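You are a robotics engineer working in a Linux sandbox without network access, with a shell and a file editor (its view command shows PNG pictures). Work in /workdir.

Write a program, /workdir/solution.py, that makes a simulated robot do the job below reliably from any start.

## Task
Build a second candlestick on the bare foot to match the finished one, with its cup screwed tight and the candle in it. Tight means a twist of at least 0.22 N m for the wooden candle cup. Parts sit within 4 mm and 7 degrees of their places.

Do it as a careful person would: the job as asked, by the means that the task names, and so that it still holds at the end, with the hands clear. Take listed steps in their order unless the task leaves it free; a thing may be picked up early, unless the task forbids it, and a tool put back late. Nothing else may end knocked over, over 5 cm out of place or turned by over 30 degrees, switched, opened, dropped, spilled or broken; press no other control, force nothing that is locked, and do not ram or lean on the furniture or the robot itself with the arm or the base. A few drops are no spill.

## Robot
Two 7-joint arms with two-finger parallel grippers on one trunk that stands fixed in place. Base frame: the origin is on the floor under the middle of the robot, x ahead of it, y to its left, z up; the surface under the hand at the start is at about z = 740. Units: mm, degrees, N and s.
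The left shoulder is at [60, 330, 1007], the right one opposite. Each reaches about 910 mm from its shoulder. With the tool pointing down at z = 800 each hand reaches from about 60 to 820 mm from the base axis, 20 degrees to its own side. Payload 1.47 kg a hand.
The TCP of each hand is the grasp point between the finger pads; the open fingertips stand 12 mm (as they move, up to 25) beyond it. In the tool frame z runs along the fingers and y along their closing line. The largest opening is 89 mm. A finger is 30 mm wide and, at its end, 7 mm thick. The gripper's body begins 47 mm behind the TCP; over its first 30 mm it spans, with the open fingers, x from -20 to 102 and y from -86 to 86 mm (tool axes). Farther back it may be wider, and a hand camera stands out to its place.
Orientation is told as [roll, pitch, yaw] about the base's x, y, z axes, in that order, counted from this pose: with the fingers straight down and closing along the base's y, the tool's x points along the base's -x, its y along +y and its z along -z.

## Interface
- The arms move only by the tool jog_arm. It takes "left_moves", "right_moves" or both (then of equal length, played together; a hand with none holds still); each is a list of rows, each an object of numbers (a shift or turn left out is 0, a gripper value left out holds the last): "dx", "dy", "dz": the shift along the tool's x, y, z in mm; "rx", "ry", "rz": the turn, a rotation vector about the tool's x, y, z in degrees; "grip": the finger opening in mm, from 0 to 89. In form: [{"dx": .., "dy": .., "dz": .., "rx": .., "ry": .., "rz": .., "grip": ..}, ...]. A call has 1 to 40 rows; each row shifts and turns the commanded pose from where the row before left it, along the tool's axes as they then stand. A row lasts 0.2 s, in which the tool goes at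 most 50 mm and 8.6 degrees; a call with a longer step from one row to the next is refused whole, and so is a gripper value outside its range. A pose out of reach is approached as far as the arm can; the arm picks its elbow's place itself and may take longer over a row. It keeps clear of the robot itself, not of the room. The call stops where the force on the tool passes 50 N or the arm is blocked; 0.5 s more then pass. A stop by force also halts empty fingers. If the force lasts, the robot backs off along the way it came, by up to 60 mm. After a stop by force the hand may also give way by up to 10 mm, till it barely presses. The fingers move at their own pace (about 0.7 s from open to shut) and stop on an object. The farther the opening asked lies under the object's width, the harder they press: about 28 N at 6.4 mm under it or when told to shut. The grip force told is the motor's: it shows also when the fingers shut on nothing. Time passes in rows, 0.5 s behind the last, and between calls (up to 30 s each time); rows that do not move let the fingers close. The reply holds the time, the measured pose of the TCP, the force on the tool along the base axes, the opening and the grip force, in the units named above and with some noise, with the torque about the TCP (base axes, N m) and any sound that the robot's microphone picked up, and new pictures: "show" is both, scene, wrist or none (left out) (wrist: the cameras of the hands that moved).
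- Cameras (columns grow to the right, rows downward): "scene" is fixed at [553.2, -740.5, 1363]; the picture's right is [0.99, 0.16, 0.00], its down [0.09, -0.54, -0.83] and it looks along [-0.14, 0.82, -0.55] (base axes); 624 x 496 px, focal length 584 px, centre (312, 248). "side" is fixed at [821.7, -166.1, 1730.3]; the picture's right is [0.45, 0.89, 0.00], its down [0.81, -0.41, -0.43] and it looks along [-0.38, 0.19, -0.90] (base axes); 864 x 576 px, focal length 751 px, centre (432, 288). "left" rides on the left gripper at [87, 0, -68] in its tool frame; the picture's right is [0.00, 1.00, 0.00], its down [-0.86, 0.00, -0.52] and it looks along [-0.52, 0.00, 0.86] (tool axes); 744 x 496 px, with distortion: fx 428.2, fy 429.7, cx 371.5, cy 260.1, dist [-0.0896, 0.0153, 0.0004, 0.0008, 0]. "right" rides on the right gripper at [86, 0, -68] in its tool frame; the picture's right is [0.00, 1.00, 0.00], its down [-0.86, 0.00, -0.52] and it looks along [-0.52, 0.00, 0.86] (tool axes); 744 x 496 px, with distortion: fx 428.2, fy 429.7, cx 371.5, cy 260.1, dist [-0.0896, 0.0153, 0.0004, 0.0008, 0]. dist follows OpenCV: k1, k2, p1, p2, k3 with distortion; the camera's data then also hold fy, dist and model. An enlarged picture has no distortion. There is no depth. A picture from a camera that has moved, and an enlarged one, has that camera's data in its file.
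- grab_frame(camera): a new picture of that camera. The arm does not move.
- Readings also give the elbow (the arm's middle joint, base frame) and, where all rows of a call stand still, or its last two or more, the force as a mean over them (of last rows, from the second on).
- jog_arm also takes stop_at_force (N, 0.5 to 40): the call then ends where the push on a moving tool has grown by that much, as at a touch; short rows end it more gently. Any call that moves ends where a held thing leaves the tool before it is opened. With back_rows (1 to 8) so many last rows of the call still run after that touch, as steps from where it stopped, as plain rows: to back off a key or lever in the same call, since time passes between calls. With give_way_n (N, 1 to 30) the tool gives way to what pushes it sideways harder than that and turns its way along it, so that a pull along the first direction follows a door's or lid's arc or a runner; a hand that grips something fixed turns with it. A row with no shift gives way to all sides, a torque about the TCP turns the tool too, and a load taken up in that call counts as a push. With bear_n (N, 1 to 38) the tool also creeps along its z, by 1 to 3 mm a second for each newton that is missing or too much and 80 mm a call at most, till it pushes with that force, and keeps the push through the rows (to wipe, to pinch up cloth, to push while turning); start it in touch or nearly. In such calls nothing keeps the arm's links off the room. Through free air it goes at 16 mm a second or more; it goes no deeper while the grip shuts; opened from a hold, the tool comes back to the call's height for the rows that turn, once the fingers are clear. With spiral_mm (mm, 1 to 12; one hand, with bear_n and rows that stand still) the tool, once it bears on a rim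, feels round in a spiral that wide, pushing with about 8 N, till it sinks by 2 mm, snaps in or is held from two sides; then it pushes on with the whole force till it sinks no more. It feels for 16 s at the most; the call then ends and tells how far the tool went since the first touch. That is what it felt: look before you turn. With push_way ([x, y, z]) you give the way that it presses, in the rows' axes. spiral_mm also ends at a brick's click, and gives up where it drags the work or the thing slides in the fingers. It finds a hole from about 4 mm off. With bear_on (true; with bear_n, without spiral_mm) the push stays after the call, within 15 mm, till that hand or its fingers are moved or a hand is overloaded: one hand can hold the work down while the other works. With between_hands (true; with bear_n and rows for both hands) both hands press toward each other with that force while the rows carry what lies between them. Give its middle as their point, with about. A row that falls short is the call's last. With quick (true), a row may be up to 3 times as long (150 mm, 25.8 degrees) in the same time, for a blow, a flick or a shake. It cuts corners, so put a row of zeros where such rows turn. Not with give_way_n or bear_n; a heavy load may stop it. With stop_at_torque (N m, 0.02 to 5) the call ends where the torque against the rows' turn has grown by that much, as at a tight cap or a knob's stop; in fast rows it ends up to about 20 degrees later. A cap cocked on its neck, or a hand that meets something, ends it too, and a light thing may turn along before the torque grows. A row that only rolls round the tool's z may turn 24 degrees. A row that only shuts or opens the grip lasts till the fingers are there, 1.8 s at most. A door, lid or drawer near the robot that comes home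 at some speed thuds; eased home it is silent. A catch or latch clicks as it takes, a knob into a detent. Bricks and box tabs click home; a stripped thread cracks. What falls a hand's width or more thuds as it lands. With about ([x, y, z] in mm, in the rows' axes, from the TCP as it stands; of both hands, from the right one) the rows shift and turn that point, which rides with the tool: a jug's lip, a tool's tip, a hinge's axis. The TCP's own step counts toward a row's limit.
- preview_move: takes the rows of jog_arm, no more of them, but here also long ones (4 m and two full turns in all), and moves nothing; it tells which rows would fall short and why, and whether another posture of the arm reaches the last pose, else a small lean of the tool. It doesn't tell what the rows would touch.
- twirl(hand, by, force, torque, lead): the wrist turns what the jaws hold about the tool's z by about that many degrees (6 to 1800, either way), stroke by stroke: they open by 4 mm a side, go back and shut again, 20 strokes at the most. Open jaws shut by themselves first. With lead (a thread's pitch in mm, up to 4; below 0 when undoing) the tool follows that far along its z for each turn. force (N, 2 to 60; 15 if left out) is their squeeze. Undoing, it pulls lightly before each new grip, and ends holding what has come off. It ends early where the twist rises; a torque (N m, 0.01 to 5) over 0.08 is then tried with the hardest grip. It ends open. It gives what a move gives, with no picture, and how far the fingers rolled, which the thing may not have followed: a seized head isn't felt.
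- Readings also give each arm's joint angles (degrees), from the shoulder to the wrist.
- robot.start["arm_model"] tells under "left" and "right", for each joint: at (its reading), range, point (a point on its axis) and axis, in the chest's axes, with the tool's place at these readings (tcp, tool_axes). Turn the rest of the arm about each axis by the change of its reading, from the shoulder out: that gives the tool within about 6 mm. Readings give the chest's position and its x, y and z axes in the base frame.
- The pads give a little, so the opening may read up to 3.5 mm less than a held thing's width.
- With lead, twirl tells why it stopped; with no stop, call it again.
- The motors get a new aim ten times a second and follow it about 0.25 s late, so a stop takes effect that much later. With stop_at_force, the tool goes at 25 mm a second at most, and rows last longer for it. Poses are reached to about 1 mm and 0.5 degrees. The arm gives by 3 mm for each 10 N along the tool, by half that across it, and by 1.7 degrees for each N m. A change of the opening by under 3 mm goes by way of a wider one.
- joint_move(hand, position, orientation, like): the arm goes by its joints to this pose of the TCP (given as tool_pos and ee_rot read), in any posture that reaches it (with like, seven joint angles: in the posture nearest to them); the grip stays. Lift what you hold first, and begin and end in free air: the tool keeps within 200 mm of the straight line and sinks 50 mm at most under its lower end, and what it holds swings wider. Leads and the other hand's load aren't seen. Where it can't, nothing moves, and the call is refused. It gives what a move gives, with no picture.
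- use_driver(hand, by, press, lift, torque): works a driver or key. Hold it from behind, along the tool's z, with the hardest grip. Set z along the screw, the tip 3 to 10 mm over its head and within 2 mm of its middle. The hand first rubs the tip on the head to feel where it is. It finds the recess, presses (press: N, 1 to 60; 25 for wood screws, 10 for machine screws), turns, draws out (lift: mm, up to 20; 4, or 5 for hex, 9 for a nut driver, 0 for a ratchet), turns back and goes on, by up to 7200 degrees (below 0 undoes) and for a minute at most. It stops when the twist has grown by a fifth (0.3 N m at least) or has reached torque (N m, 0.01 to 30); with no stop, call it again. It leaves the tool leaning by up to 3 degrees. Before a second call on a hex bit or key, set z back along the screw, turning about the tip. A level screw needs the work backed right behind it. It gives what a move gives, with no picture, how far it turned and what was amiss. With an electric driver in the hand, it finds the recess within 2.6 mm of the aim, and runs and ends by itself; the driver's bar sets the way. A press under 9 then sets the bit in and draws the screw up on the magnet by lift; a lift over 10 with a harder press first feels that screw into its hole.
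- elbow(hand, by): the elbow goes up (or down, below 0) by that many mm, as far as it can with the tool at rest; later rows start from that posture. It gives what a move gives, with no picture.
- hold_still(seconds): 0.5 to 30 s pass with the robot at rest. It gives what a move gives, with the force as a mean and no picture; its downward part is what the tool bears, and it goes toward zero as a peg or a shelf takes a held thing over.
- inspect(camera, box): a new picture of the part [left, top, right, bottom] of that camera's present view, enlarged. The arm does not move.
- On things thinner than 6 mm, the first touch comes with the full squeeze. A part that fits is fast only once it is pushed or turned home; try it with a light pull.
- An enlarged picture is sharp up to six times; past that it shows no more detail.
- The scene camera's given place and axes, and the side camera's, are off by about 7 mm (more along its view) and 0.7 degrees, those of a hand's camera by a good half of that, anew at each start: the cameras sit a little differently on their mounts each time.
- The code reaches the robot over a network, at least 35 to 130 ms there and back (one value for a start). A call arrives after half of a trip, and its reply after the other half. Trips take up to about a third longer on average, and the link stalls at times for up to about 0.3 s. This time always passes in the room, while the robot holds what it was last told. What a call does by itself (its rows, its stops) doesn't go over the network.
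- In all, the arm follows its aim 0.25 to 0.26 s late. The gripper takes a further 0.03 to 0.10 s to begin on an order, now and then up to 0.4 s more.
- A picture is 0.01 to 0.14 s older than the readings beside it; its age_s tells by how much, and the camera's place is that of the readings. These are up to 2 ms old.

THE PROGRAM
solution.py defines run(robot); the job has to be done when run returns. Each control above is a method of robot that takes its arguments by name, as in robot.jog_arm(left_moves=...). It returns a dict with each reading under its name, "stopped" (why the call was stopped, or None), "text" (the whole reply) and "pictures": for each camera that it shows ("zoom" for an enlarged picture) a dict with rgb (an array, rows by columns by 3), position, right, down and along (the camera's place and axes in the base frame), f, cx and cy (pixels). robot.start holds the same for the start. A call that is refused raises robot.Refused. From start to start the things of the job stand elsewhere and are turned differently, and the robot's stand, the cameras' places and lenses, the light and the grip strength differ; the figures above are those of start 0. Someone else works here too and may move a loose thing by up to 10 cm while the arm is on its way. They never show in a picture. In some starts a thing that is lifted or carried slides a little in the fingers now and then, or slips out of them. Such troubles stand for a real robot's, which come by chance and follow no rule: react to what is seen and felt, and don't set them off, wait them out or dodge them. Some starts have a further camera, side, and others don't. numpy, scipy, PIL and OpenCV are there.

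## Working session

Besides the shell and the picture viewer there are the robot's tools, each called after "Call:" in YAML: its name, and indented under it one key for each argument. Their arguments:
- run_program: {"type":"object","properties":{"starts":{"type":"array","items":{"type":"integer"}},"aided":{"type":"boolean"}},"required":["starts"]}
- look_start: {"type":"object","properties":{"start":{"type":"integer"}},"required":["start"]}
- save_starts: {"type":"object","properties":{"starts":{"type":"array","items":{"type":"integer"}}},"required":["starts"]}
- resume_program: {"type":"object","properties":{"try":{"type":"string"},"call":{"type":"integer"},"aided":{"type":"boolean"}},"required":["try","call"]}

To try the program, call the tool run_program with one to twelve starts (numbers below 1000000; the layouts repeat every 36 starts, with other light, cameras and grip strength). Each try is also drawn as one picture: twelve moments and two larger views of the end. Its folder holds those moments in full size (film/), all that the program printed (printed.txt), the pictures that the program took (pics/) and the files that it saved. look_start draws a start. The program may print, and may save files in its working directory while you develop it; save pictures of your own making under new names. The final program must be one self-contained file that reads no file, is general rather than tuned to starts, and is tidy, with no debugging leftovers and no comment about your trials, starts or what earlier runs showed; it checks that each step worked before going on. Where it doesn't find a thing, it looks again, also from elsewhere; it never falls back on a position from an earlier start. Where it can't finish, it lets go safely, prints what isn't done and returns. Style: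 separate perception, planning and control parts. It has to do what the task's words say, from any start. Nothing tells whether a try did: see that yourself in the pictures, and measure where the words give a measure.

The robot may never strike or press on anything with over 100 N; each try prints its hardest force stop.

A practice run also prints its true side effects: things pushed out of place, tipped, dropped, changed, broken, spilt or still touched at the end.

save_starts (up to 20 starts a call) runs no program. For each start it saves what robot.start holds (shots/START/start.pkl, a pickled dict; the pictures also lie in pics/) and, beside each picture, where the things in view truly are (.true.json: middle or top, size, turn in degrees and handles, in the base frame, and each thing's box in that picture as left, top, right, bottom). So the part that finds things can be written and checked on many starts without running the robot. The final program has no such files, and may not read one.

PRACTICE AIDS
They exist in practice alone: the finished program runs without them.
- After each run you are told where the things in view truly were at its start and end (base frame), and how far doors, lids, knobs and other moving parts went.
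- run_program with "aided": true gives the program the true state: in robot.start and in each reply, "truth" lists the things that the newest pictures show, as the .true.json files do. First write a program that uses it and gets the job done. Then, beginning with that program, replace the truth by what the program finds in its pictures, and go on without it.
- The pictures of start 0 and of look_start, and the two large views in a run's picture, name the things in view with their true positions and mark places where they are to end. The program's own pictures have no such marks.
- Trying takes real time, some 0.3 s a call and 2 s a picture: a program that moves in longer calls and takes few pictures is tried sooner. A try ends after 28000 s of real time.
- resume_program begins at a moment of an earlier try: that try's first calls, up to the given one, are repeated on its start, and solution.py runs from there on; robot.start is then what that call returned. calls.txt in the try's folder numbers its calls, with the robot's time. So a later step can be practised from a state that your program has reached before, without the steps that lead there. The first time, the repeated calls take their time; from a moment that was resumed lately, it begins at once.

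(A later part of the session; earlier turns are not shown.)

```bash
cd /workdir && cat src/d_scene.py
```

```text
# --------------------------------------------------------------------------------------
# Perception: the table and what is on it
# --------------------------------------------------------------------------------------

class Adjustment:
    """Finds the cameras' mounting errors and the things' places together, by least squares."""

    def __init__(self, cameras):
        self.columns = {camera: 6 * index + np.arange(6) for index, camera in enumerate(cameras)}
        self.spreads = np.concatenate([np.array([4.0, 4.0, 10.0, 0.008, 0.008, 0.008])
                                       * (0.6 if camera in HANDS else 1.0) for camera in cameras])
        self.guesses = np.zeros(len(self.spreads))
        self.mounts = {camera: np.zeros(6) for camera in cameras}
        self.equations = []
        self.solve()

    def add_place(self, position, spread):
        """Adds the two unknowns of a place on the table, and returns their columns."""
        self.guesses = np.r_[self.guesses, position[:2]]
        self.spreads = np.r_[self.spreads, spread, spread]
        self.values = np.r_[self.values, position[:2]]
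        self.covariance = linalg.block_diag(self.covariance, np.eye(2) * spread ** 2)
        return len(self.spreads) - 2 + np.arange(2)

    def tie(self, place, other, spread):
        """Notes that two places are likely the same."""
        self.equations.append((np.r_[place, other], np.hstack([np.eye(2), -np.eye(2)]) / spread, np.zeros(2)))

    def slopes(self, picture, point):
        """How a point moves in the camera's frame with its place and the camera's mount."""
        local = (point - picture.eye) @ picture.axes
        return local, np.hstack([picture.given_axes.T[:, :2], -np.eye(3), np.cross(np.eye(3), local)])

    def doubt(self, picture, place, point, least):
        """Three shifts, each as long as the point is likely to seem out of place that way."""
        columns = np.r_[place, self.columns[picture.camera]]
        slopes = picture.given_axes @ self.slopes(picture, point)[1]
        sizes, ways = np.linalg.eigh(slopes @ self.covariance[np.ix_(columns, columns)] @ slopes.T)
        return (ways * np.sqrt(sizes + least ** 2)).T

    def add_sighting(self, picture, place, offset, fit):
        """Notes where a picture shows the point that lies at an offset from a place."""
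        local, slopes = self.slopes(picture, fit.point)
        distance = np.linalg.norm(local)
        covariance = (picture.axes.T @ fit.covariance @ picture.axes + np.outer(local, local) * 0.008 ** 2
                      + np.eye(3) * (0.15 ** 2 + (0.0004 * distance) ** 2))
        weights = np.linalg.inv(np.linalg.cholesky(covariance)) * fit.support
        known = picture.given_axes.T @ (offset - picture.given_position)
        self.equations.append((np.r_[place, self.columns[picture.camera]], weights @ slopes,
                               weights @ (local - known)))

    def solve(self):
        """Solves again and again, each time trusting the equations that fit badly less."""
        trust = np.ones(len(self.equations))
        for _ in range(10):
            normal, pull = np.diag(self.spreads ** -2.0), self.guesses / self.spreads ** 2
            for weight, (columns, rows, values) in zip(trust, self.equations):
                normal[np.ix_(columns, columns)] += weight * rows.T @ rows
                pull[columns] += weight * rows.T @ values
            self.covariance = np.linalg.inv(normal)
            self.values = self.covariance @ pull
            trust = [1.0 / (1.0 + np.sum((rows @ self.values[columns] - values) ** 2) / 4.0)
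                     for columns, rows, values in self.equations]
        for camera, columns in self.columns.items():
            self.mounts[camera] = self.values[columns]


class Search:
    """Finds things on the table in a set of pictures taken from above."""

    PITCH = 3.0
    CORNER = np.array([120.0, -660.0])
    CELLS = (360, 440)

    def __init__(self, pictures):
        self.pictures = pictures
        self.grid = self.CORNER + self.PITCH * np.moveaxis(np.indices(self.CELLS), 0, -1)
        self.middle = np.linalg.norm(self.grid - (580.0, 0.0), axis=2) < 260.0
        self.table_tones = []
        tones, edginess = self.seen_from_above()
        bare = (np.ptp(tones, axis=2) < 0.17) & (np.abs(tones.mean(2)) < 0.5) & (edginess < 0.45)
        self.table = self.table_corners(bare)
        on_table = np.zeros(self.CELLS, np.uint8)
        cv2.fillConvexPoly(on_table, np.round((self.table - self.CORNER) / self.PITCH).astype(np.int32)[:, ::-1], 1)
        tones[on_table == 0] = np.median(tones[bare & self.middle], 0)
        coded = np.clip(200.0 + 100.0 * tones, 0, 255).astype(np.uint8)
        difference = coded - cv2.medianBlur(coded, 61).astype(float)
        oddness = np.tanh(np.hypot(difference.mean(2) / 25.0, np.ptp(difference, axis=2) / 7.0))
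        self.oddness = (0.25 + 0.75 * oddness) * edginess * ndimage.binary_erosion(on_table, iterations=6)

    def seen_from_above(self):
        """Maps of the table's plane: its tones against the table's own, and how full of edges it is."""
        points = np.dstack([self.grid, np.full(self.CELLS, TABLE_Z + 3.0)])
        layers, edges = [], 0.0
        for picture in self.pictures:
            pixels = picture.project(points)
            tones, shown = np.log(picture.sample(picture.colours, pixels) + 4.0), picture.shows(pixels)
            known = tones[shown & self.middle] if (shown & self.middle).any() else tones.reshape(-1, 3)
            self.table_tones.append(np.median(known[known.sum(1) >= np.median(known.sum(1))], 0))
            layers.append(np.where(shown[..., None], tones - self.table_tones[-1], np.inf))
            strongest = cv2.dilate(picture.edge_map.max(2).astype(np.float32), np.ones((3, 3)))
            edges = edges + picture.sample(strongest, pixels)[..., 0] * shown
        counts = np.isfinite(layers).sum(0, keepdims=True)
        tones = np.take_along_axis(np.sort(layers, 0), counts // 2, 0)[0]
        tones[counts[0] == 0] = -3.0
        return tones, edges / (counts[0, ..., 0] + 0.5)

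    def table_corners(self, bare):
        """The rectangle round the largest stretch of bare table, leaving out what juts from it."""
        labels, _ = ndimage.label(ndimage.binary_opening(bare, iterations=4))
        top = labels == np.argmax(np.bincount(labels[self.middle], weights=labels[self.middle] > 0))
        top = ndimage.binary_opening(ndimage.binary_fill_holes(top), iterations=16)
        middle, sizes, angle = cv2.minAreaRect(self.grid[top].astype(np.float32))
        return cv2.boxPoints((middle, tuple(np.add(sizes, 4.0 * self.PITCH)), angle))

    def spots(self, shape, count, taken):
        """The likeliest spots for a thing of this size, away from those already taken."""
        reach = int(shape.radius / self.PITCH)
        disc = cv2.getStructuringElement(cv2.MORPH_ELLIPSE, (2 * reach + 1,) * 2).astype(float)
        oddness = self.oddness.copy()
        for other, pose in taken:
            oddness[np.linalg.norm(self.grid - pose.middle(other)[:2], axis=2) < other.radius + 10.0] = 0.0
        merit = cv2.filter2D(oddness, -1, disc / disc.sum())
        for _ in range(count):
            cell = np.unravel_index(np.argmax(merit), self.CELLS)
            if merit[cell] > 0.05:
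                yield self.grid[cell]
            merit[np.linalg.norm(self.grid - self.grid[cell], axis=2) < max(shape.radius, 35.0)] = 0.0

    def match(self, shape, pose, play, others=()):
        """Slides a pose over the table to where the edges fit best; gives it with its merit."""
        steps = np.arange(-20.0, 21.0, 1.25)
        shifts = np.stack(np.meshgrid(steps, steps, indexing="ij"), -1)
        merits, weights = 0.0, 0.4
        for picture in self.pictures:
            if not picture.shows(picture.project(pose.base)):
                continue
            outline, pixels, across, visible = picture.edges(shape, pose, others)
            if visible < 0.5:
                continue
            slopes = np.stack([picture.project(outline.points + way) - pixels for way in np.eye(3)[:2]])
            moved = np.round(pixels + np.tensordot(shifts, slopes, 1)).astype(int)
            moved = np.clip(moved, 0, np.array(picture.usable.shape[::-1]) - 1)
            way = np.round(np.arctan2(across[:, 1], across[:, 0]) * 8.0 / math.pi).astype(int) % 8
            merit = picture.edge_map[moved[..., 1], moved[..., 0], way].mean(-1, dtype=np.float32)
            weight = visible * min(1.0, picture.pixels_per_mm(pose.base) / 0.8) ** 2
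            merit = ndimage.maximum_filter(merit, 2 * round(play / 1.25) + 1)
            merits, weights = merits + weight * ndimage.gaussian_filter(merit, play / 2.5), weights + weight
        merits = merits / weights + np.zeros(shifts.shape[:2])
        best = np.unravel_index(np.argmax(merits), merits.shape)
        return Pose(pose.base + np.r_[shifts[best], 0.0], pose.axis), merits[best]

    def sees(self, shape, pose, others):
        """Whether the part is clearly in just this pose."""
        seen, merit = self.match(shape, pose, 2.5, others)
        return (merit > shape.looks.least_merit + 0.1 and np.linalg.norm(seen.base - pose.base) < 5.0
                and self.has_colour(shape, seen))

    def tone(self, shape, pose):
        """How much lighter, redder and bluer than the table the thing is, as logarithms."""
        angles = np.arange(12) * math.pi / 6.0
        circle = np.c_[np.cos(angles), np.sin(angles), 0.0 * angles] @ pose.frame(np.zeros(3)).T
        points = pose.base + circle * 0.75 * shape.radius + pose.axis * np.average(shape.band, weights=(1, 3))
        tones = []
        for picture, table_tone in zip(self.pictures, self.table_tones):
            pixels = picture.project(points)
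            tones += list((np.log(picture.sample(picture.colours, pixels) + 4.0) - table_tone)[picture.shows(pixels)])
        red, green, blue = np.array(tones or [np.zeros(3)]).T
        return np.median([(red + green + blue) / 3.0, red - green, blue - green], 1)

    def has_colour(self, shape, pose):
        ranges = shape.looks.lighter, shape.looks.redder, shape.looks.bluer
        return all(low <= value <= high for value, (low, high) in zip(self.tone(shape, pose), ranges))

    def find(self, shapes, known, play, may_lie=False):
        """Poses for as many of the shapes as can be found beside the known (shape, pose).

        Large things are looked for first. A part that is not clearly seen standing is looked
        for in more spots, and lying as well.
        """
        found = {}
        small = [shape for shape in shapes if shape.radius < 35.0]
        for group in filter(None, [[shape] for shape in shapes if shape not in small] + [small]):
            present = [*known, *found.items()]
            trials = []
            for spot, shape in itertools.product(self.spots(group[0], len(group) + 3, present), group):
                trials += self.trials(shape, spot, [(0.0, 0.0)], play)
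            chosen = self.choose(trials, present)
            doubtful = [shape for shape in group if chosen.get(shape, (0.0,))[0] < shape.looks.least_merit + 0.22]
            settled = present + [(shape, pose) for shape, (_, pose) in chosen.items() if shape not in doubtful]
            for rank, spot in enumerate(self.spots(group[0], len(doubtful) + 8, settled)):
                for shape in doubtful:
                    fallen = shape.fallen_ways() if may_lie and rank < len(doubtful) + 2 else []
                    trials += self.trials(shape, spot, [(0.0, 0.0), *fallen], play)
            found.update({shape: pose for shape, (_, pose) in self.choose(trials, present).items()})
        return found

    def trials(self, shape, spot, ways, play):
        """(merit, shape, pose) for those ways (tilt, heading) to rest near a spot that fit."""
        matches = [self.match(shape, Pose.resting(shape, spot, *way), play) for way in ways]
        return [(merit, shape, pose) for pose, merit in matches
                if merit > shape.looks.least_merit and self.has_colour(shape, pose)]

    @staticmethod
    def choose(trials, present):
        """The best trial for each shape, no two things in one place."""
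        chosen, present = {}, list(present)
        for merit, shape, pose in sorted(trials, key=lambda trial: -trial[0]):
            if shape not in chosen and all(np.linalg.norm((pose.middle(shape) - its_pose.middle(other))[:2])
                                           > max(shape.radius, other.radius) + 5.0 for other, its_pose in present):
                chosen[shape] = merit, pose
                present.append((shape, pose))
        return chosen


@dataclass
class Thing:
    """Something that rests on the table; its place is that of its middle."""
    shape: Shape
    place: np.ndarray
    tilt: float = 0.0
    heading: float = 0.0


class Scene:
    """What is known of the table and the things on it, kept up to date from pictures."""

    def __init__(self, cameras):
        self.adjustment = Adjustment(cameras)
        self.things = {}
        self.built = []
        self.stick, self.stick_is_lost = FOOT, False
        self.table = None

    def pose(self, name):
        thing = self.things[name]
        return Pose.resting(thing.shape, self.adjustment.values[thing.place], thing.tilt, thing.heading)

    def seat(self, part):
        return Pose(self.pose(FOOT.name).base + SEATS[part] * UP)

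    def solids(self, without=()):
        """(shape, pose) of all that stands on the table."""
        solids = [(thing.shape, self.pose(name)) for name, thing in self.things.items() if name not in without]
        return solids + [(RING, self.seat(RING))] * (RING in self.built and RING.name not in without)

    def put(self, shape, pose, spread=4.0):
        """Notes a thing at a new place, or at its old one after it may have been nudged."""
        old, middle = self.things.get(shape.name), pose.middle(shape)
        place = self.adjustment.add_place(middle, 4.0)
        if old and np.linalg.norm(self.adjustment.values[old.place] - middle[:2]) < 2.0 * spread:
            self.adjustment.tie(place, old.place, spread)
        tilt = min((0.0, *shape.tilts), key=lambda tilt: abs(tilt - angle_between(pose.axis, UP)))
        self.things[shape.name] = Thing(shape, place, tilt, math.degrees(math.atan2(pose.axis[1], pose.axis[0])))
        self.adjustment.solve()

    @contextlib.contextmanager
    def supposing(self, name, shift):
        """Lets a thing stand shifted for the time being."""
        known = self.adjustment.values.copy()
        self.adjustment.values[self.things[name].place] += shift[:2]
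        yield
        self.adjustment.values = known

    def add_to_stick(self, part):
        self.built.append(part)
        self.things.pop(part.name, None)
        self.stick = self.things[FOOT.name].shape = candlestick(FOOT.name, self.built)

    def sight(self, picture, name, least_visible=0.3):
        """Fits a thing where it is expected, and notes the sighting if it is a good one."""
        thing, pose = self.things[name], self.pose(name)
        slides = self.adjustment.doubt(picture, thing.place, pose.middle(thing.shape), 0.7)
        swings = [0.06 * UP] * (thing.tilt % 180.0 > 0)
        fit = fit_outline(picture, thing.shape, pose, slides, swings, self.solids([name]))
        if fit.support > 0.5 and fit.visible > least_visible:
            offset = fit.point - fit.pose.middle(thing.shape) + pose.middle(thing.shape)[2] * UP
            self.adjustment.add_sighting(picture, thing.place, offset, fit)
            if swings:
                thing.heading = math.degrees(math.atan2(fit.pose.axis[1], fit.pose.axis[0]))
        return fit

    def first_survey(self, pictures):
        """Finds everything, adjusts the cameras by it, and then does so again more closely."""
        for play in (6.0, 2.5):
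            search = Search(pictures)
            self.adjustment.equations.clear()
            self.things.clear()
            self.note(search.find([FOOT, FINISHED, TIN, *PARTS], [], play), pictures)
        self.table = search.table

    def survey(self, pictures, held, dropped):
        """Finds the stick and the loose parts anew; a dropped part may have landed on its seat."""
        search = Search(pictures)
        for part in PARTS:
            self.things.pop(part.name, None)
        found = search.find([self.stick], self.solids([FOOT.name, RING.name]), 2.5)
        self.stick_is_lost = not found
        self.note(found, pictures)
        loose = [part for part in PARTS if part not in (held, *self.built)]
        found = search.find(loose, self.solids(), 2.5, may_lie=True)
        self.note(found, pictures)
        if dropped in loose and dropped not in found and search.sees(dropped, self.seat(dropped), self.solids()):
            self.add_to_stick(dropped)

    def missing(self, held):
        """The names of the things of the job whose places are not known."""
        needed = [shape.name for shape in (FOOT, FINISHED, *PARTS) if shape not in (held, *self.built)]
        return [name for name in needed if name not in self.things or (name == FOOT.name and self.stick_is_lost)]

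    def note(self, found, pictures):
        for shape, pose in found.items():
            self.put(shape, pose)
        for picture, shape in itertools.product(pictures, found):
            if shape is not TIN and picture.shows(picture.project(self.pose(shape.name).base)):
                self.sight(picture, shape.name)
        self.adjustment.solve()

    def posts(self, without=()):
        """Upright posts (x, y, radius, bottom, top) that cover the things and the wall behind them."""
        if FOOT.name not in self.things or FINISHED.name not in self.things:
            return [(650.0, 0.0, 520.0, TABLE_Z, TABLE_Z + FINISHED.height + 8.0)]
        posts = []
        for name, thing in self.things.items():
            shape, middle = thing.shape, self.pose(name).middle(thing.shape)
            if name == FOOT.name and self.stick_is_lost:
                sizes = [(160.0, shape.height)]
            elif name in without:
                sizes = []
            elif name in (FOOT.name, FINISHED.name):
                column = shape.profile[shape.profile[:, 0] > BORE, 1].max()
                sizes = [(shape.radius, BOSS_TOP if shape is not FOOT else DISC_TOP), (BOSS_RADIUS, column),
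                         (ROD_RADIUS, shape.height + 4.0 * (column > ROD_TOP))]
            elif thing.tilt % 180.0:
                sizes = [(math.hypot(shape.radius, shape.height / 2.0), 2.0 * shape.radius)]
            else:
                sizes = [(shape.radius, shape.height)]
            posts += [(*middle[:2], radius, TABLE_Z, TABLE_Z + top) for radius, top in sizes]
        sides = (self.table + np.roll(self.table, 1, 0)) / 2.0
        outward = unit(sides - self.table.mean(0))
        back = np.argmin(np.sum((sides - self.pose(FINISHED.name).base[:2]) * outward, 1))
        return posts + [(*(sides[back] + 5015.0 * outward[back]), 5000.0, 0.0, 3000.0)]

    def likely_posts(self):
        """Posts that cover the places to which someone may have moved things since the last look."""
        tallest = CANDLE if TIN.name in self.things else TIN
        posts = [(650.0, 0.0, 520.0, TABLE_Z, TABLE_Z + tallest.height)]
        if FOOT.name in self.things:
            posts.append((*self.pose(FOOT.name).base[:2], 130.0, TABLE_Z, TABLE_Z + self.stick.height))
        return posts

    def room_at(self, spots, without):
        """How far each spot is from the table's edge and from the things on it."""
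        room = np.array([cv2.pointPolygonTest(self.table, tuple(spot), True) for spot in spots.tolist()])
        for x, y, radius, _, _ in self.posts(without):
            room = np.minimum(room, np.linalg.norm(spots - (x, y), axis=1) - radius)
        return room
```

```bash
cd /workdir && cat src/e_plan.py
```

```text
# --------------------------------------------------------------------------------------
# Planning
# --------------------------------------------------------------------------------------

HAND_OUTLINE = np.array([(95, 0, -70), (107, 0, -90), (-20, 0, -50), (-55, 0, -87), (-55, 0, -122)], float)
HEADINGS = np.arange(0.0, 360.0, 10.0)
LIFT = 100.0


def fingertip(opening):
    """How far the fingertips stand beyond the TCP; they swing on an arc as they close."""
    sine = 0.645 - (89.0 - opening) / 110.0
    return 12.3 + 55.0 * (math.sqrt(1.0 - sine * sine) - 0.7644)


def gripper_balls(opening):
    """Balls (x, y, z, radius) in the tool frame that cover the hand above its pads' ends."""
    tip, half = fingertip(opening), opening / 2.0
    balls = []
    for side in (-1, 1):
        balls += [(x, side * (half + 3.5), tip - back, 4.5)
                  for x in (-11.5, -4, 4, 11.5) for back in (4.5, 12, 20, 28, 35)]
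        balls += [(0, side * (half + 8), tip - back, 9) for back in (16, 28)]
        balls += [(0, side * (half + 14), tip - 46, 15), (0, side * (half + 28), tip - 60, 13),
                  (0, side * (half / 2 + 42), tip - 82, 14), (0, side * 48, -168, 12)]
        for y in (12, 36):
            balls += [(-8, side * y, -60, 13), (15, side * y, -60, 13), (2, side * y, -84, 26)]
        balls += [(0, side * 22, -112, 34), (0, side * 16, -140, 38)]
        balls += [(x, side * 12, z, 8) for x in (-48, -38) for z in (-94, -105, -116)]
    balls += [(54, 0, -114, 9), (70, 0, -103, 9), (90, 0, -86, 21), (0, 0, -175, 42),
              (0, 0, -215, 48), (0, 0, -260, 52)]
    return np.array(balls, float)


def clearance(centres, radii, posts):
    """Least gap of the balls (..., n, 3) to each upright post (x, y, radius, bottom, top)."""
    centres = centres[..., None, :].astype(np.float32)
    posts = np.asarray(posts, np.float32)
    across = np.hypot(centres[..., 0] - posts[:, 0], centres[..., 1] - posts[:, 1]) - posts[:, 2]
    along = np.maximum(centres[..., 2] - posts[:, 4], posts[:, 3] - centres[..., 2])
    gap = np.hypot(np.maximum(across, 0), np.maximum(along, 0)) + np.minimum(np.maximum(across, along), 0)
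    return (gap - radii[:, None]).min(-2)


class ArmModel:
    """Kinematics of one arm, for many postures at once (joint angles in degrees)."""

    STRETCHED_ELBOW = 23.0

    def __init__(self, description, chest):
        self.zero = np.array(description["at"], float)
        self.limits = np.array(description["range"], float)
        self.points = np.array(description["point"], float) + chest
        self.axes = unit(np.array(description["axis"], float))
        self.tcp = np.array(description["tcp"], float) + chest
        self.tool_axes = Rotation.from_matrix(np.array(description["tool_axes"]).T).as_matrix()
        self.shoulder = self.points[1]
        wrist = self.tool_axes.T @ (self.points[5] - self.tcp)
        self.wrist = wrist * UP
        self.reach = np.linalg.norm(np.diff(self.points[[1, 3, 5]], axis=0), axis=1).sum() + np.hypot(*wrist[:2])

    def forward(self, postures):
        """TCP, tool axes, and each joint's point and axis."""
        angles = np.radians(np.atleast_2d(postures) - self.zero)
        rotation = np.tile(np.eye(3), (len(angles), 1, 1))
        shift = np.zeros((len(angles), 3))
        points, axes = [], []
        for point, axis, angle in zip(self.points, self.axes, angles.T):
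            points.append(rotation @ point + shift)
            axes.append(rotation @ axis)
            cross = np.cross(np.eye(3), axis)
            angle = angle[:, None, None]
            rotation = rotation @ (np.eye(3) + np.sin(angle) * cross
                                   + (1 - np.cos(angle)) * (cross @ cross))
            shift = points[-1] - rotation @ point
        return (rotation @ self.tcp + shift, rotation @ self.tool_axes,
                np.stack(points, 1), np.stack(axes, 1))

    def solve(self, positions, rotations, seeds, steps=30):
        """Postures for tool poses, keeping each seed's upper-arm roll; and which were found."""
        postures = np.array(np.atleast_2d(seeds), float)
        free = [0, 1, 3, 4, 5, 6]
        for _ in range(steps):
            tcp, axes_now, points, axes = self.forward(postures)
            twist = Rotation.from_matrix(rotations @ axes_now.transpose(0, 2, 1)).as_rotvec()
            error = np.hstack([(positions - tcp) / 300.0, twist])
            miss = np.linalg.norm(error, axis=1)
            if miss.max() < 1e-4:
                break
            jacobian = np.concatenate([np.cross(axes, tcp[:, None] - points) / 300.0, axes], 2)[:, free]
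            damping = (1e-5 + 0.02 * miss ** 2)[:, None, None] * np.eye(6)
            step = np.degrees(np.linalg.solve(jacobian @ jacobian.transpose(0, 2, 1) + damping,
                                              jacobian @ error[..., None])[..., 0])
            postures[:, free] += step / np.maximum(1.0, np.abs(step).max(1, keepdims=True) / 30.0)
            postures[:, 3] = np.maximum(postures[:, 3], self.STRETCHED_ELBOW + 3.0)
        return postures, miss < 2e-3

    def bearing(self, position):
        """Heading from the shoulder to a position."""
        offset = np.asarray(position)[..., :2] - self.shoulder[:2]
        return np.degrees(np.arctan2(offset[..., 1], offset[..., 0]))

    def postures_for(self, positions, rotations, rolls=(0.0, -35.0, 35.0)):
        """All the ways found to reach each pose: the pose's index and the posture."""
        index = np.tile(np.arange(len(positions)), 2 * len(rolls))
        seeds = np.tile([0.0, 25.0, 0.0, 105.0, 0.0, 55.0, 0.0], (len(index), 1))
        seeds[:, 2] = np.repeat(rolls, 2 * len(positions))
        seeds[:, 0] = self.axes[0, 2] * (self.bearing(positions[index]) - self.bearing(
            self.forward(seeds)[2][:, 4]))
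        flipped = (np.arange(len(index)) // len(positions)) % 2 == 1
        _, tool, _, axes = self.forward(seeds)
        wanted = rotations[index][:, :, 2]
        hinge = unit(np.cross(axes[:, 4], wanted)) * np.sign(
            np.sum(np.cross(axes[:, 4], tool[:, :, 2]) * axes[:, 5], 1, keepdims=True))
        hinge[flipped] *= -1
        seeds[:, 4] = self._turn_onto(axes[:, 5], hinge, axes[:, 4])
        _, tool, _, axes = self.forward(seeds)
        seeds[:, 5] += self._turn_onto(tool[:, :, 2], wanted, axes[:, 5])
        _, tool, _, axes = self.forward(seeds)
        seeds[:, 6] += self._turn_onto(tool[:, :, 0], rotations[index][:, :, 0], axes[:, 6])
        postures, found = self.solve(positions[index], rotations[index], seeds)
        postures = (postures + 180.0) % 360.0 - 180.0
        found &= self.slack(postures) > 0
        return index[found], postures[found]

    @staticmethod
    def _turn_onto(start, end, axis):
        return np.degrees(np.arctan2(np.sum(np.cross(start, end) * axis, 1), np.sum(start * end, 1)))

    def roll_left(self, posture):
        """How far the tool can still roll on about its z, and how far back."""
        roll = posture[6] * np.sign(self.axes[6] @ self.tool_axes[:, 2])
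        reach = np.abs(self.limits[6]).min() - 13.0
        return reach - roll, reach + roll

    def slack(self, postures):
        """Degrees left before a joint's limit or a singular posture."""
        to_limits = np.minimum(postures - self.limits[:, 0], self.limits[:, 1] - postures).min(-1)
        return np.minimum.reduce([to_limits - 4.0, postures[..., 3] - self.STRETCHED_ELBOW - 8.0,
                                  np.abs(postures[..., 5]) - 8.0])

    def balls(self, postures, hand_balls):
        """Centres and radii of the balls that cover the hand, then the wrist and forearm."""
        tcp, tool, points, axes = self.forward(postures)
        hand = tcp[:, None] + hand_balls[:, :3] @ tool.transpose(0, 2, 1)
        elbow, wrist, hinge = points[:, 3], points[:, 4], axes[:, 5]
        arm = [wrist - 35 * hinge, wrist + 35 * hinge]
        arm += [wrist + share * (elbow - wrist) for share in (0.25, 0.5, 0.75, 1.0)]
        radii = np.r_[hand_balls[:, 3], 62, 62, 75, 80, 85, 85]
        return np.concatenate([hand, np.stack(arm, 1)], 1), radii


@dataclass
class Grasp:
    """How a hand holds a part: the tool's axes in the part's frame, and its base in the tool's."""
    shape: Shape
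    axes: np.ndarray
    anchor: np.ndarray
    gape: float
    tilt: float = 0.0
    was_tried: bool = False

    @classmethod
    def standing(cls, shape, lean, side=0.0, spare=24.0):
        """The part's axis runs through the pads' lowest corner, or their middle if upright."""
        axes = tool_rotation(0.0, lean)
        corner = np.array([15.0 * np.sign(lean), side * RING_MIDDLE, fingertip(shape.width)])
        pad_height = max(shape.pad_height, (axes @ corner)[2] - np.min(HAND_OUTLINE @ axes[2]) + 10.0)
        if pad_height > max(shape.pad_height, shape.band[1] - 12.0):
            return None
        anchor = corner + axes.T @ np.array([np.sign(lean), 0.0, -pad_height])
        return cls(shape, axes, anchor, min(89.0, shape.width + spare))

    @classmethod
    def fallen(cls, shape, lean, roll, along_pad, height):
        """The given point of the pads' ends meets the part's axis at a height."""
        axes = tool_rotation(roll, lean)
        anchor = np.array([along_pad, 0.0, fingertip(shape.width) - 5.0]) - axes[2] * height
        return cls(shape, axes, anchor, min(89.0, shape.width + 24.0))

    def tool_pose(self, pose, heading):
        """Where the tool is for a pose of the part; a tilted part sets the heading itself."""
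        if np.hypot(*pose.axis[:2]) > 0.01:
            heading = math.degrees(math.atan2(pose.axis[1], pose.axis[0]))
        tilt = angle_between(pose.axis, UP)
        rotation = Rotation.from_euler("ZY", [heading, tilt], degrees=True).as_matrix() @ self.axes
        return pose.base - rotation @ self.anchor, rotation

    def part_pose(self, position, rotation):
        return Pose(position + rotation @ self.anchor, rotation @ self.axes[2])

    def take(self, pose, position, rotation):
        """Notes where the part stood as the fingers closed; they bring it to their middle."""
        across = self.anchor[1]
        self.anchor = rotation.T @ (pose.base - position)
        self.anchor[1] = across
        self.tilt = round(angle_between(pose.axis, UP))

    def follow(self, pose, position, rotation):
        """Takes over the pose in which the part was seen, with the tool at the given one."""
        self.anchor = rotation.T @ (pose.base - position)
        self.axes = self.axes @ turn(np.cross(rotation.T @ pose.axis, self.axes[2]))

    def clears_table(self, tilt):
        position, rotation = self.tool_pose(Pose.resting(self.shape, np.zeros(2), tilt), 0.0)
        tips = np.array([(x, 0.0, fingertip(self.shape.width)) for x in (-15.0, 15.0)])
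        return (rotation[2, 2] < -0.4 and position[2] + np.min(tips @ rotation[2]) > TABLE_Z + 1.5
                and position[2] + np.min(HAND_OUTLINE @ rotation[2]) > TABLE_Z + 8.0)

    def load_balls(self, slide=0.0):
        """Small balls in the tool frame, all round the held part and the way it may slide."""
        angles = np.arange(8) * math.pi / 4.0
        circle = self.shape.radius * np.c_[np.cos(angles), np.sin(angles), 0.0 * angles]
        points = np.vstack([circle + z * UP for z in np.linspace(-slide, self.shape.height, 3)] + [-slide * UP])
        return np.c_[self.anchor + points @ self.axes, np.full(len(points), 4.0)]


@dataclass
class Stance:
    """A pose of the part, the hand's heading, and the posture at the top of a straight way down."""
    pose: Pose
    heading: float
    top: np.ndarray
    cost: float


class Planner:
    """Chooses postures and routes for one arm among upright posts."""

    TRANSIT_GAP = 22.0
    PARKED = np.array([-25.0, -36.0, 0.0, 128.0, 0.0, 88.0, -120.0])
    MAST = (40.0, 0.0, 45.0, TABLE_Z, 2000.0)
    TABLE = (0.0, 0.0, 5000.0, 0.0, TABLE_Z)

    def __init__(self, model):
        self.model = model
        self.own_base = (*model.shoulder[:2], 70.0, TABLE_Z, model.shoulder[2] + 70.0)

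    def posts_of_arm(self, posture):
        centres, radii = self.model.balls(posture, np.array([(0, 0, -30, 90), (40, 0, -110, 90),
                                                             (0, 0, -220, 70)], float))
        return [(x, y, r, z - r, z + r) for (x, y, z), r in zip(centres[0], radii)]

    def gaps(self, postures, hand_balls, posts):
        """For each posture, the gaps of hand and arm to each post, the table and the robot."""
        centres, radii = self.model.balls(postures, hand_balls)
        to_wrist = len(hand_balls) + 2
        return np.hstack([clearance(centres, radii, [*posts, self.MAST, self.TABLE]),
                          clearance(centres[:, :to_wrist], radii[:to_wrist], [self.own_base])])

    def stances(self, grasp, ways, rise, opening, posts, least_gap=4.0):
        """Of the ways (pose, heading), those to which the grasp can come straight down; best first."""
        positions, rotations = map(np.array, zip(*(grasp.tool_pose(*way) for way in ways)))
        hand_balls = gripper_balls(opening)
        centres = positions[:, None] + hand_balls[:, :3] @ rotations.transpose(0, 2, 1)
        hand_gap = clearance(centres, hand_balls[:, 3], [*posts, self.MAST, self.own_base]).min(1)
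        stretch = np.linalg.norm(positions + rotations @ self.model.wrist - self.model.shoulder, axis=1)
        clear = np.flatnonzero((hand_gap >= least_gap) & (stretch < self.model.reach))
        if not len(clear):
            return []
        index, postures = self.model.postures_for(positions[clear], rotations[clear])
        index = clear[index]
        slack, arm_gap = np.full((2, len(index)), np.inf)
        swing = np.zeros(len(index))
        for height in np.linspace(0.0, rise, 2 + int(rise // 45)) if len(index) else ():
            raised, found = self.model.solve(positions[index] + height * UP, rotations[index], postures, 8)
            swing = np.maximum(swing, np.abs(raised - postures).max(1))
            postures = raised
            slack = np.minimum(slack, np.where(found, self.model.slack(postures), -1.0))
            arm_gap = np.minimum(arm_gap, self.gaps(postures, hand_balls[:0], posts).min(1))
        good = (slack > 0) & (arm_gap > 8.0) & (swing < 35.0)
        inward = np.sum(rotations[index, :2, 2] * unit(self.model.shoulder[:2] - positions[index, :2]), 1)
        cost = (np.maximum(0.0, 22.0 - hand_gap[index]) * 0.25 + np.maximum(0.0, 22.0 - slack) * 0.2
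                + np.maximum(0.0, 45.0 - arm_gap) * 0.05 + np.abs(postures[:, 2]) * 0.02 + swing * 0.04
                + np.maximum(0.0, inward + 0.3) * 2.5 + (postures[:, 5] < 0) * 2.0)
        return sorted((Stance(*ways[index[i]], postures[i], cost[i]) for i in np.flatnonzero(good)),
                      key=lambda stance: stance.cost)

    def route(self, start, goal, hand_balls, posts):
        """Postures that lead from start to goal with room to spare, or None."""
        ends = np.array([start, goal])
        needed = np.minimum(self.gaps(ends, hand_balls, posts).min(0) - 2.0, self.TRANSIT_GAP)
        for stops in self.detours(ends):
            route = [start, *stops, goal]
            line = np.vstack([np.linspace(a, b, 2 + int(np.abs(b - a).max() / 3.0))
                              for a, b in zip(route, route[1:])])
            if (self.gaps(line, hand_balls, posts) >= needed).all():
                return route[1:]
        return None

    def detours(self, ends):
        """Ever longer ways between two postures, as the postures to pass through."""
        yield []
        positions, rotations, _, _ = self.model.forward(ends)
        inward = unit((self.model.shoulder - positions) * [1, 1, 0])
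        for height, back in ((60, 0), (120, 0), (180, 0), (120, 80), (240, 80), (240, 160), (320, 160)):
            raised, found = self.model.solve(positions + height * UP + back * inward, rotations, ends)
            found &= self.model.slack(raised) > -3.0
            yield from (raised[keep] for keep in ([0], [1], [0, 1]) if found[keep].all())
        folded = ends.copy()
        folded[:, 1:4] = self.PARKED[1:4]
        yield folded


@dataclass
class Move:
    """Which hand takes a thing, how, and where it takes it."""
    hand: str
    grasp: Grasp
    source: Stance
    target: Stance

    @property
    def cost(self):
        return self.source.cost + self.target.cost + 0.02 * np.abs(self.source.top - self.target.top).max()

    @property
    def ends_on_stick(self):
        return self.target.pose.base[2] > TABLE_Z + 1.0 and self.target.pose.axis[2] > 0.99


def cheapest(moves):
    return min(moves, key=lambda move: move.cost, default=None)


def pairings(hand, grasp, sources, targets):
    return [Move(hand, grasp, *pair) for pair in itertools.product(sources[:10], targets[:10])]


class Tactics:
    """Chooses the next move from what the scene holds."""

    def __init__(self, scene, planners):
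        self.scene, self.planners = scene, planners

    def next_move(self, part):
        """The next move towards getting a part onto the stick, or None."""
        if part is not CANDLE and not self.can_screw(0.0 if self.scene.built else 6.0):
            return self.sliding_stick(lambda: self.can_screw(10.0))
        return self.fetching(part) or self.sliding_stick(
            lambda: (part is CANDLE or self.can_screw(6.0)) and self.fetching(part))

    def fetching(self, part):
        pose, thing = self.scene.pose(part.name), self.scene.things[part.name]
        if not thing.tilt:
            return self.mounting(part, pose) or self.bringing_near(part, pose)
        return self.righting(part, pose, thing.tilt)

    def posts(self, hand, without=()):
        other = next(planner for name, planner in self.planners.items() if name != hand)
        return self.scene.posts(without) + other.posts_of_arm(other.PARKED)

    def on_table(self, hand, grasp, poses, rise=LIFT):
        """Stances for taking a part from, or setting it at, any of the poses."""
        ways = [(pose, heading) for pose in poses
                for heading in (HEADINGS if abs(pose.axis[2]) > 0.99 else [0.0])]
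        return self.planners[hand].stances(grasp, ways, rise, grasp.gape, self.posts(hand, [grasp.shape.name]))

    def on_stick(self, hand, grasp):
        """Stances for lowering a part to its seat."""
        part, planner = grasp.shape, self.planners[hand]
        seat = Pose(self.scene.seat(part).base + UP * (BOSS_TOP - DISC_TOP) * (part is RING))
        posts = self.posts(hand, [part.name, FOOT.name])
        if part not in (CUP, CANDLE):
            posts.append((*seat.base[:2], ROD_RADIUS, TABLE_Z, TABLE_Z + ROD_TOP))
        rise = max(TABLE_Z + ROD_TOP + 35.0 - seat.base[2], 50.0)
        stances = planner.stances(grasp, [(seat, heading) for heading in HEADINGS], rise,
                                  part.width + 10.0, posts, 3.0)
        return [stance for stance in stances if part is not CUP or planner.model.roll_left(stance.top)[0] > 150.0]

    @staticmethod
    def grasps(shape, leans, spare=24.0):
        sides = (-1.0, 1.0) if shape is RING else (0.0,)
        return filter(None, (Grasp.standing(shape, lean, side, spare) for lean in leans for side in sides))

    def mounting(self, part, pose):
        """The best move that takes a standing part straight to its seat, or None."""
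        usual, others = ((0,), (0,)) if part is CUP else ((40,), (40, 45, 50, 55))
        for leans, spare in ((usual, 24.0), (others, 13.0)):
            moves = []
            for hand, grasp in itertools.product(self.planners, self.grasps(part, leans, spare)):
                sources = self.on_table(hand, grasp, [pose])
                moves += pairings(hand, grasp, sources, sources and self.on_stick(hand, grasp))
            if moves:
                return cheapest(moves)
        return None

    def free_spots(self, part, hand, near):
        """Roomy spots on the table that are handy for an arm, the nearer ones first."""
        spots = np.mgrid[300.0:760.0:30.0, -420.0:421.0:30.0].reshape(2, -1).T
        room = self.scene.room_at(spots, [part.name]) - part.radius
        handy = np.linalg.norm(spots - self.planners[hand].model.shoulder[:2], axis=1) - 500.0
        cost = np.abs(handy) + 0.3 * np.linalg.norm(spots - near[:2], axis=1) - 4.0 * np.minimum(room, 70.0)
        chosen = []
        for index in np.argsort(cost):
            if room[index] > 20.0 and all(np.linalg.norm(spots[index] - spot) > 70.0 for spot in chosen):
                chosen.append(spots[index])
        return chosen[:8]

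    def setting_down(self, hand, grasp, tilt, near, is_good=lambda pose: True):
        """Stances for setting a held part down at a tilt, in the first free spot that is good."""
        for spot in self.free_spots(grasp.shape, hand, near):
            poses = [Pose.resting(grasp.shape, spot, tilt, heading) for heading in (HEADINGS if tilt else [0.0])]
            for stance in self.on_table(hand, grasp, poses)[:6 if tilt else 1]:
                if is_good(stance.pose):
                    return [stance]
        return []

    def bringing_near(self, part, pose):
        """A move that takes a standing part to where it can be mounted from, or None."""
        for grasp in self.grasps(part, (40, 50, 20, 0, -30, -45, -55, -65), 14.0):
            for hand in self.planners:
                sources = self.on_table(hand, grasp, [pose], 85.0)
                targets = sources and self.setting_down(hand, grasp, 0.0, pose.base,
                                                        lambda there: self.mounting(part, there))
                if targets:
                    return cheapest(pairings(hand, grasp, sources, targets))
        return None

    @staticmethod
    def grasps_of_fallen(part, tilt, end_tilt):
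        """For each lean and side, the most central hold that clears the table at both tilts."""
        middle, spread = np.mean(part.band), min(np.ptp(part.band) / 2.0 - 2.0, 14.0)
        holds = sorted(itertools.product((0.0, -6.0, 6.0, -11.0, 11.0), np.linspace(-spread, spread, 5)),
                       key=lambda hold: abs(hold[0]) + 0.5 * abs(hold[1]))
        for lean in (0, -20, 20, -30, 30, -40, 35, -45, 40, -50, 45, -55, 50, -60, -65):
            for roll, sign in ((0.0, 1.0), (180.0, -1.0)):
                grasps = (Grasp.fallen(part, lean + sign * tilt, roll, along, middle + up) for along, up in holds)
                yield from itertools.islice((grasp for grasp in grasps
                                             if grasp.clears_table(tilt) and grasp.clears_table(end_tilt)), 1)

    def righting(self, part, pose, tilt, may_turn=True):
        """A move that stands a fallen part up, or at least brings it nearer to that, or None."""
        poses = [pose] if 180 in part.tilts else [pose, Pose(pose.base + part.height * pose.axis, -pose.axis)]
        ends = [end for end in (0.0, 51.0, 68.0, 90.0) if end < tilt - 30.0] + [tilt] * may_turn
        for end in ends:
            def is_good(there):
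                return end < tilt or self.righting(part, there, tilt, False)

            for grasp, hand in itertools.product(self.grasps_of_fallen(part, tilt, end), self.planners):
                sources = self.on_table(hand, grasp, poses)
                targets = sources and self.setting_down(hand, grasp, end, pose.base, is_good)
                if targets:
                    return cheapest(pairings(hand, grasp, sources, targets))
        return None

    def screwing(self, hand):
        """Stances for turning the cup from above."""
        apart = np.linalg.norm(self.scene.pose(FOOT.name).base - self.scene.pose(FINISHED.name).base)
        has_room = apart > HAND_OUTLINE[:, 0].max() + CUP.radius + 10.0
        return self.on_stick(hand, Grasp.standing(CUP, 0)) if has_room else []

    def can_screw(self, margin):
        """Whether a hand could turn the cup even if the foot stood farther off by the margin."""
        for hand, planner in self.planners.items():
            outward = unit((self.scene.pose(FOOT.name).base - planner.model.shoulder) * [1, 1, 0])
            with self.scene.supposing(FOOT.name, margin * outward):
                if self.screwing(hand):
                    return True
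        return False

    def sliding_stick(self, is_good):
        """The shortest slide of the stick over the table after which things are good, or None."""
        base = self.scene.pose(FOOT.name).base
        room_now = self.scene.room_at(base[None, :2], [FOOT.name])[0]
        for length, angle in itertools.product((25.0, 35.0, 45.0, 70.0, 100.0, 140.0), range(90, 450, 30)):
            shift = turn(math.radians(angle) * UP)[:, 0] * length
            path = np.linspace(base, base + shift, 8)[:, :2]
            if self.scene.room_at(path, [FOOT.name]).min() < min(FOOT.radius + 8.0, room_now - 1.0):
                continue
            with self.scene.supposing(FOOT.name, shift):
                helps = is_good()
            move = helps and cheapest(self.slides(shift))
            if move:
                return move
        return None

    def slides(self, shift):
        """Moves that take hold of the stick low down and slide it, keeping the hand's heading."""
        def stances(hand, grasp):
            ways = [(self.scene.pose(FOOT.name), heading) for heading in HEADINGS]
            return self.planners[hand].stances(grasp, ways, ROD_TOP, grasp.gape, self.posts(hand), 2.0)

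        for hand, grasp in itertools.product(self.planners, self.grasps(self.scene.stick, (40, 55))):
            sources = stances(hand, grasp)
            with self.scene.supposing(FOOT.name, shift):
                targets = stances(hand, grasp)
            yield from (Move(hand, grasp, source, target) for source, target in itertools.product(sources, targets)
                        if source.heading == target.heading and np.abs(source.top - target.top).max() < 35.0)
```

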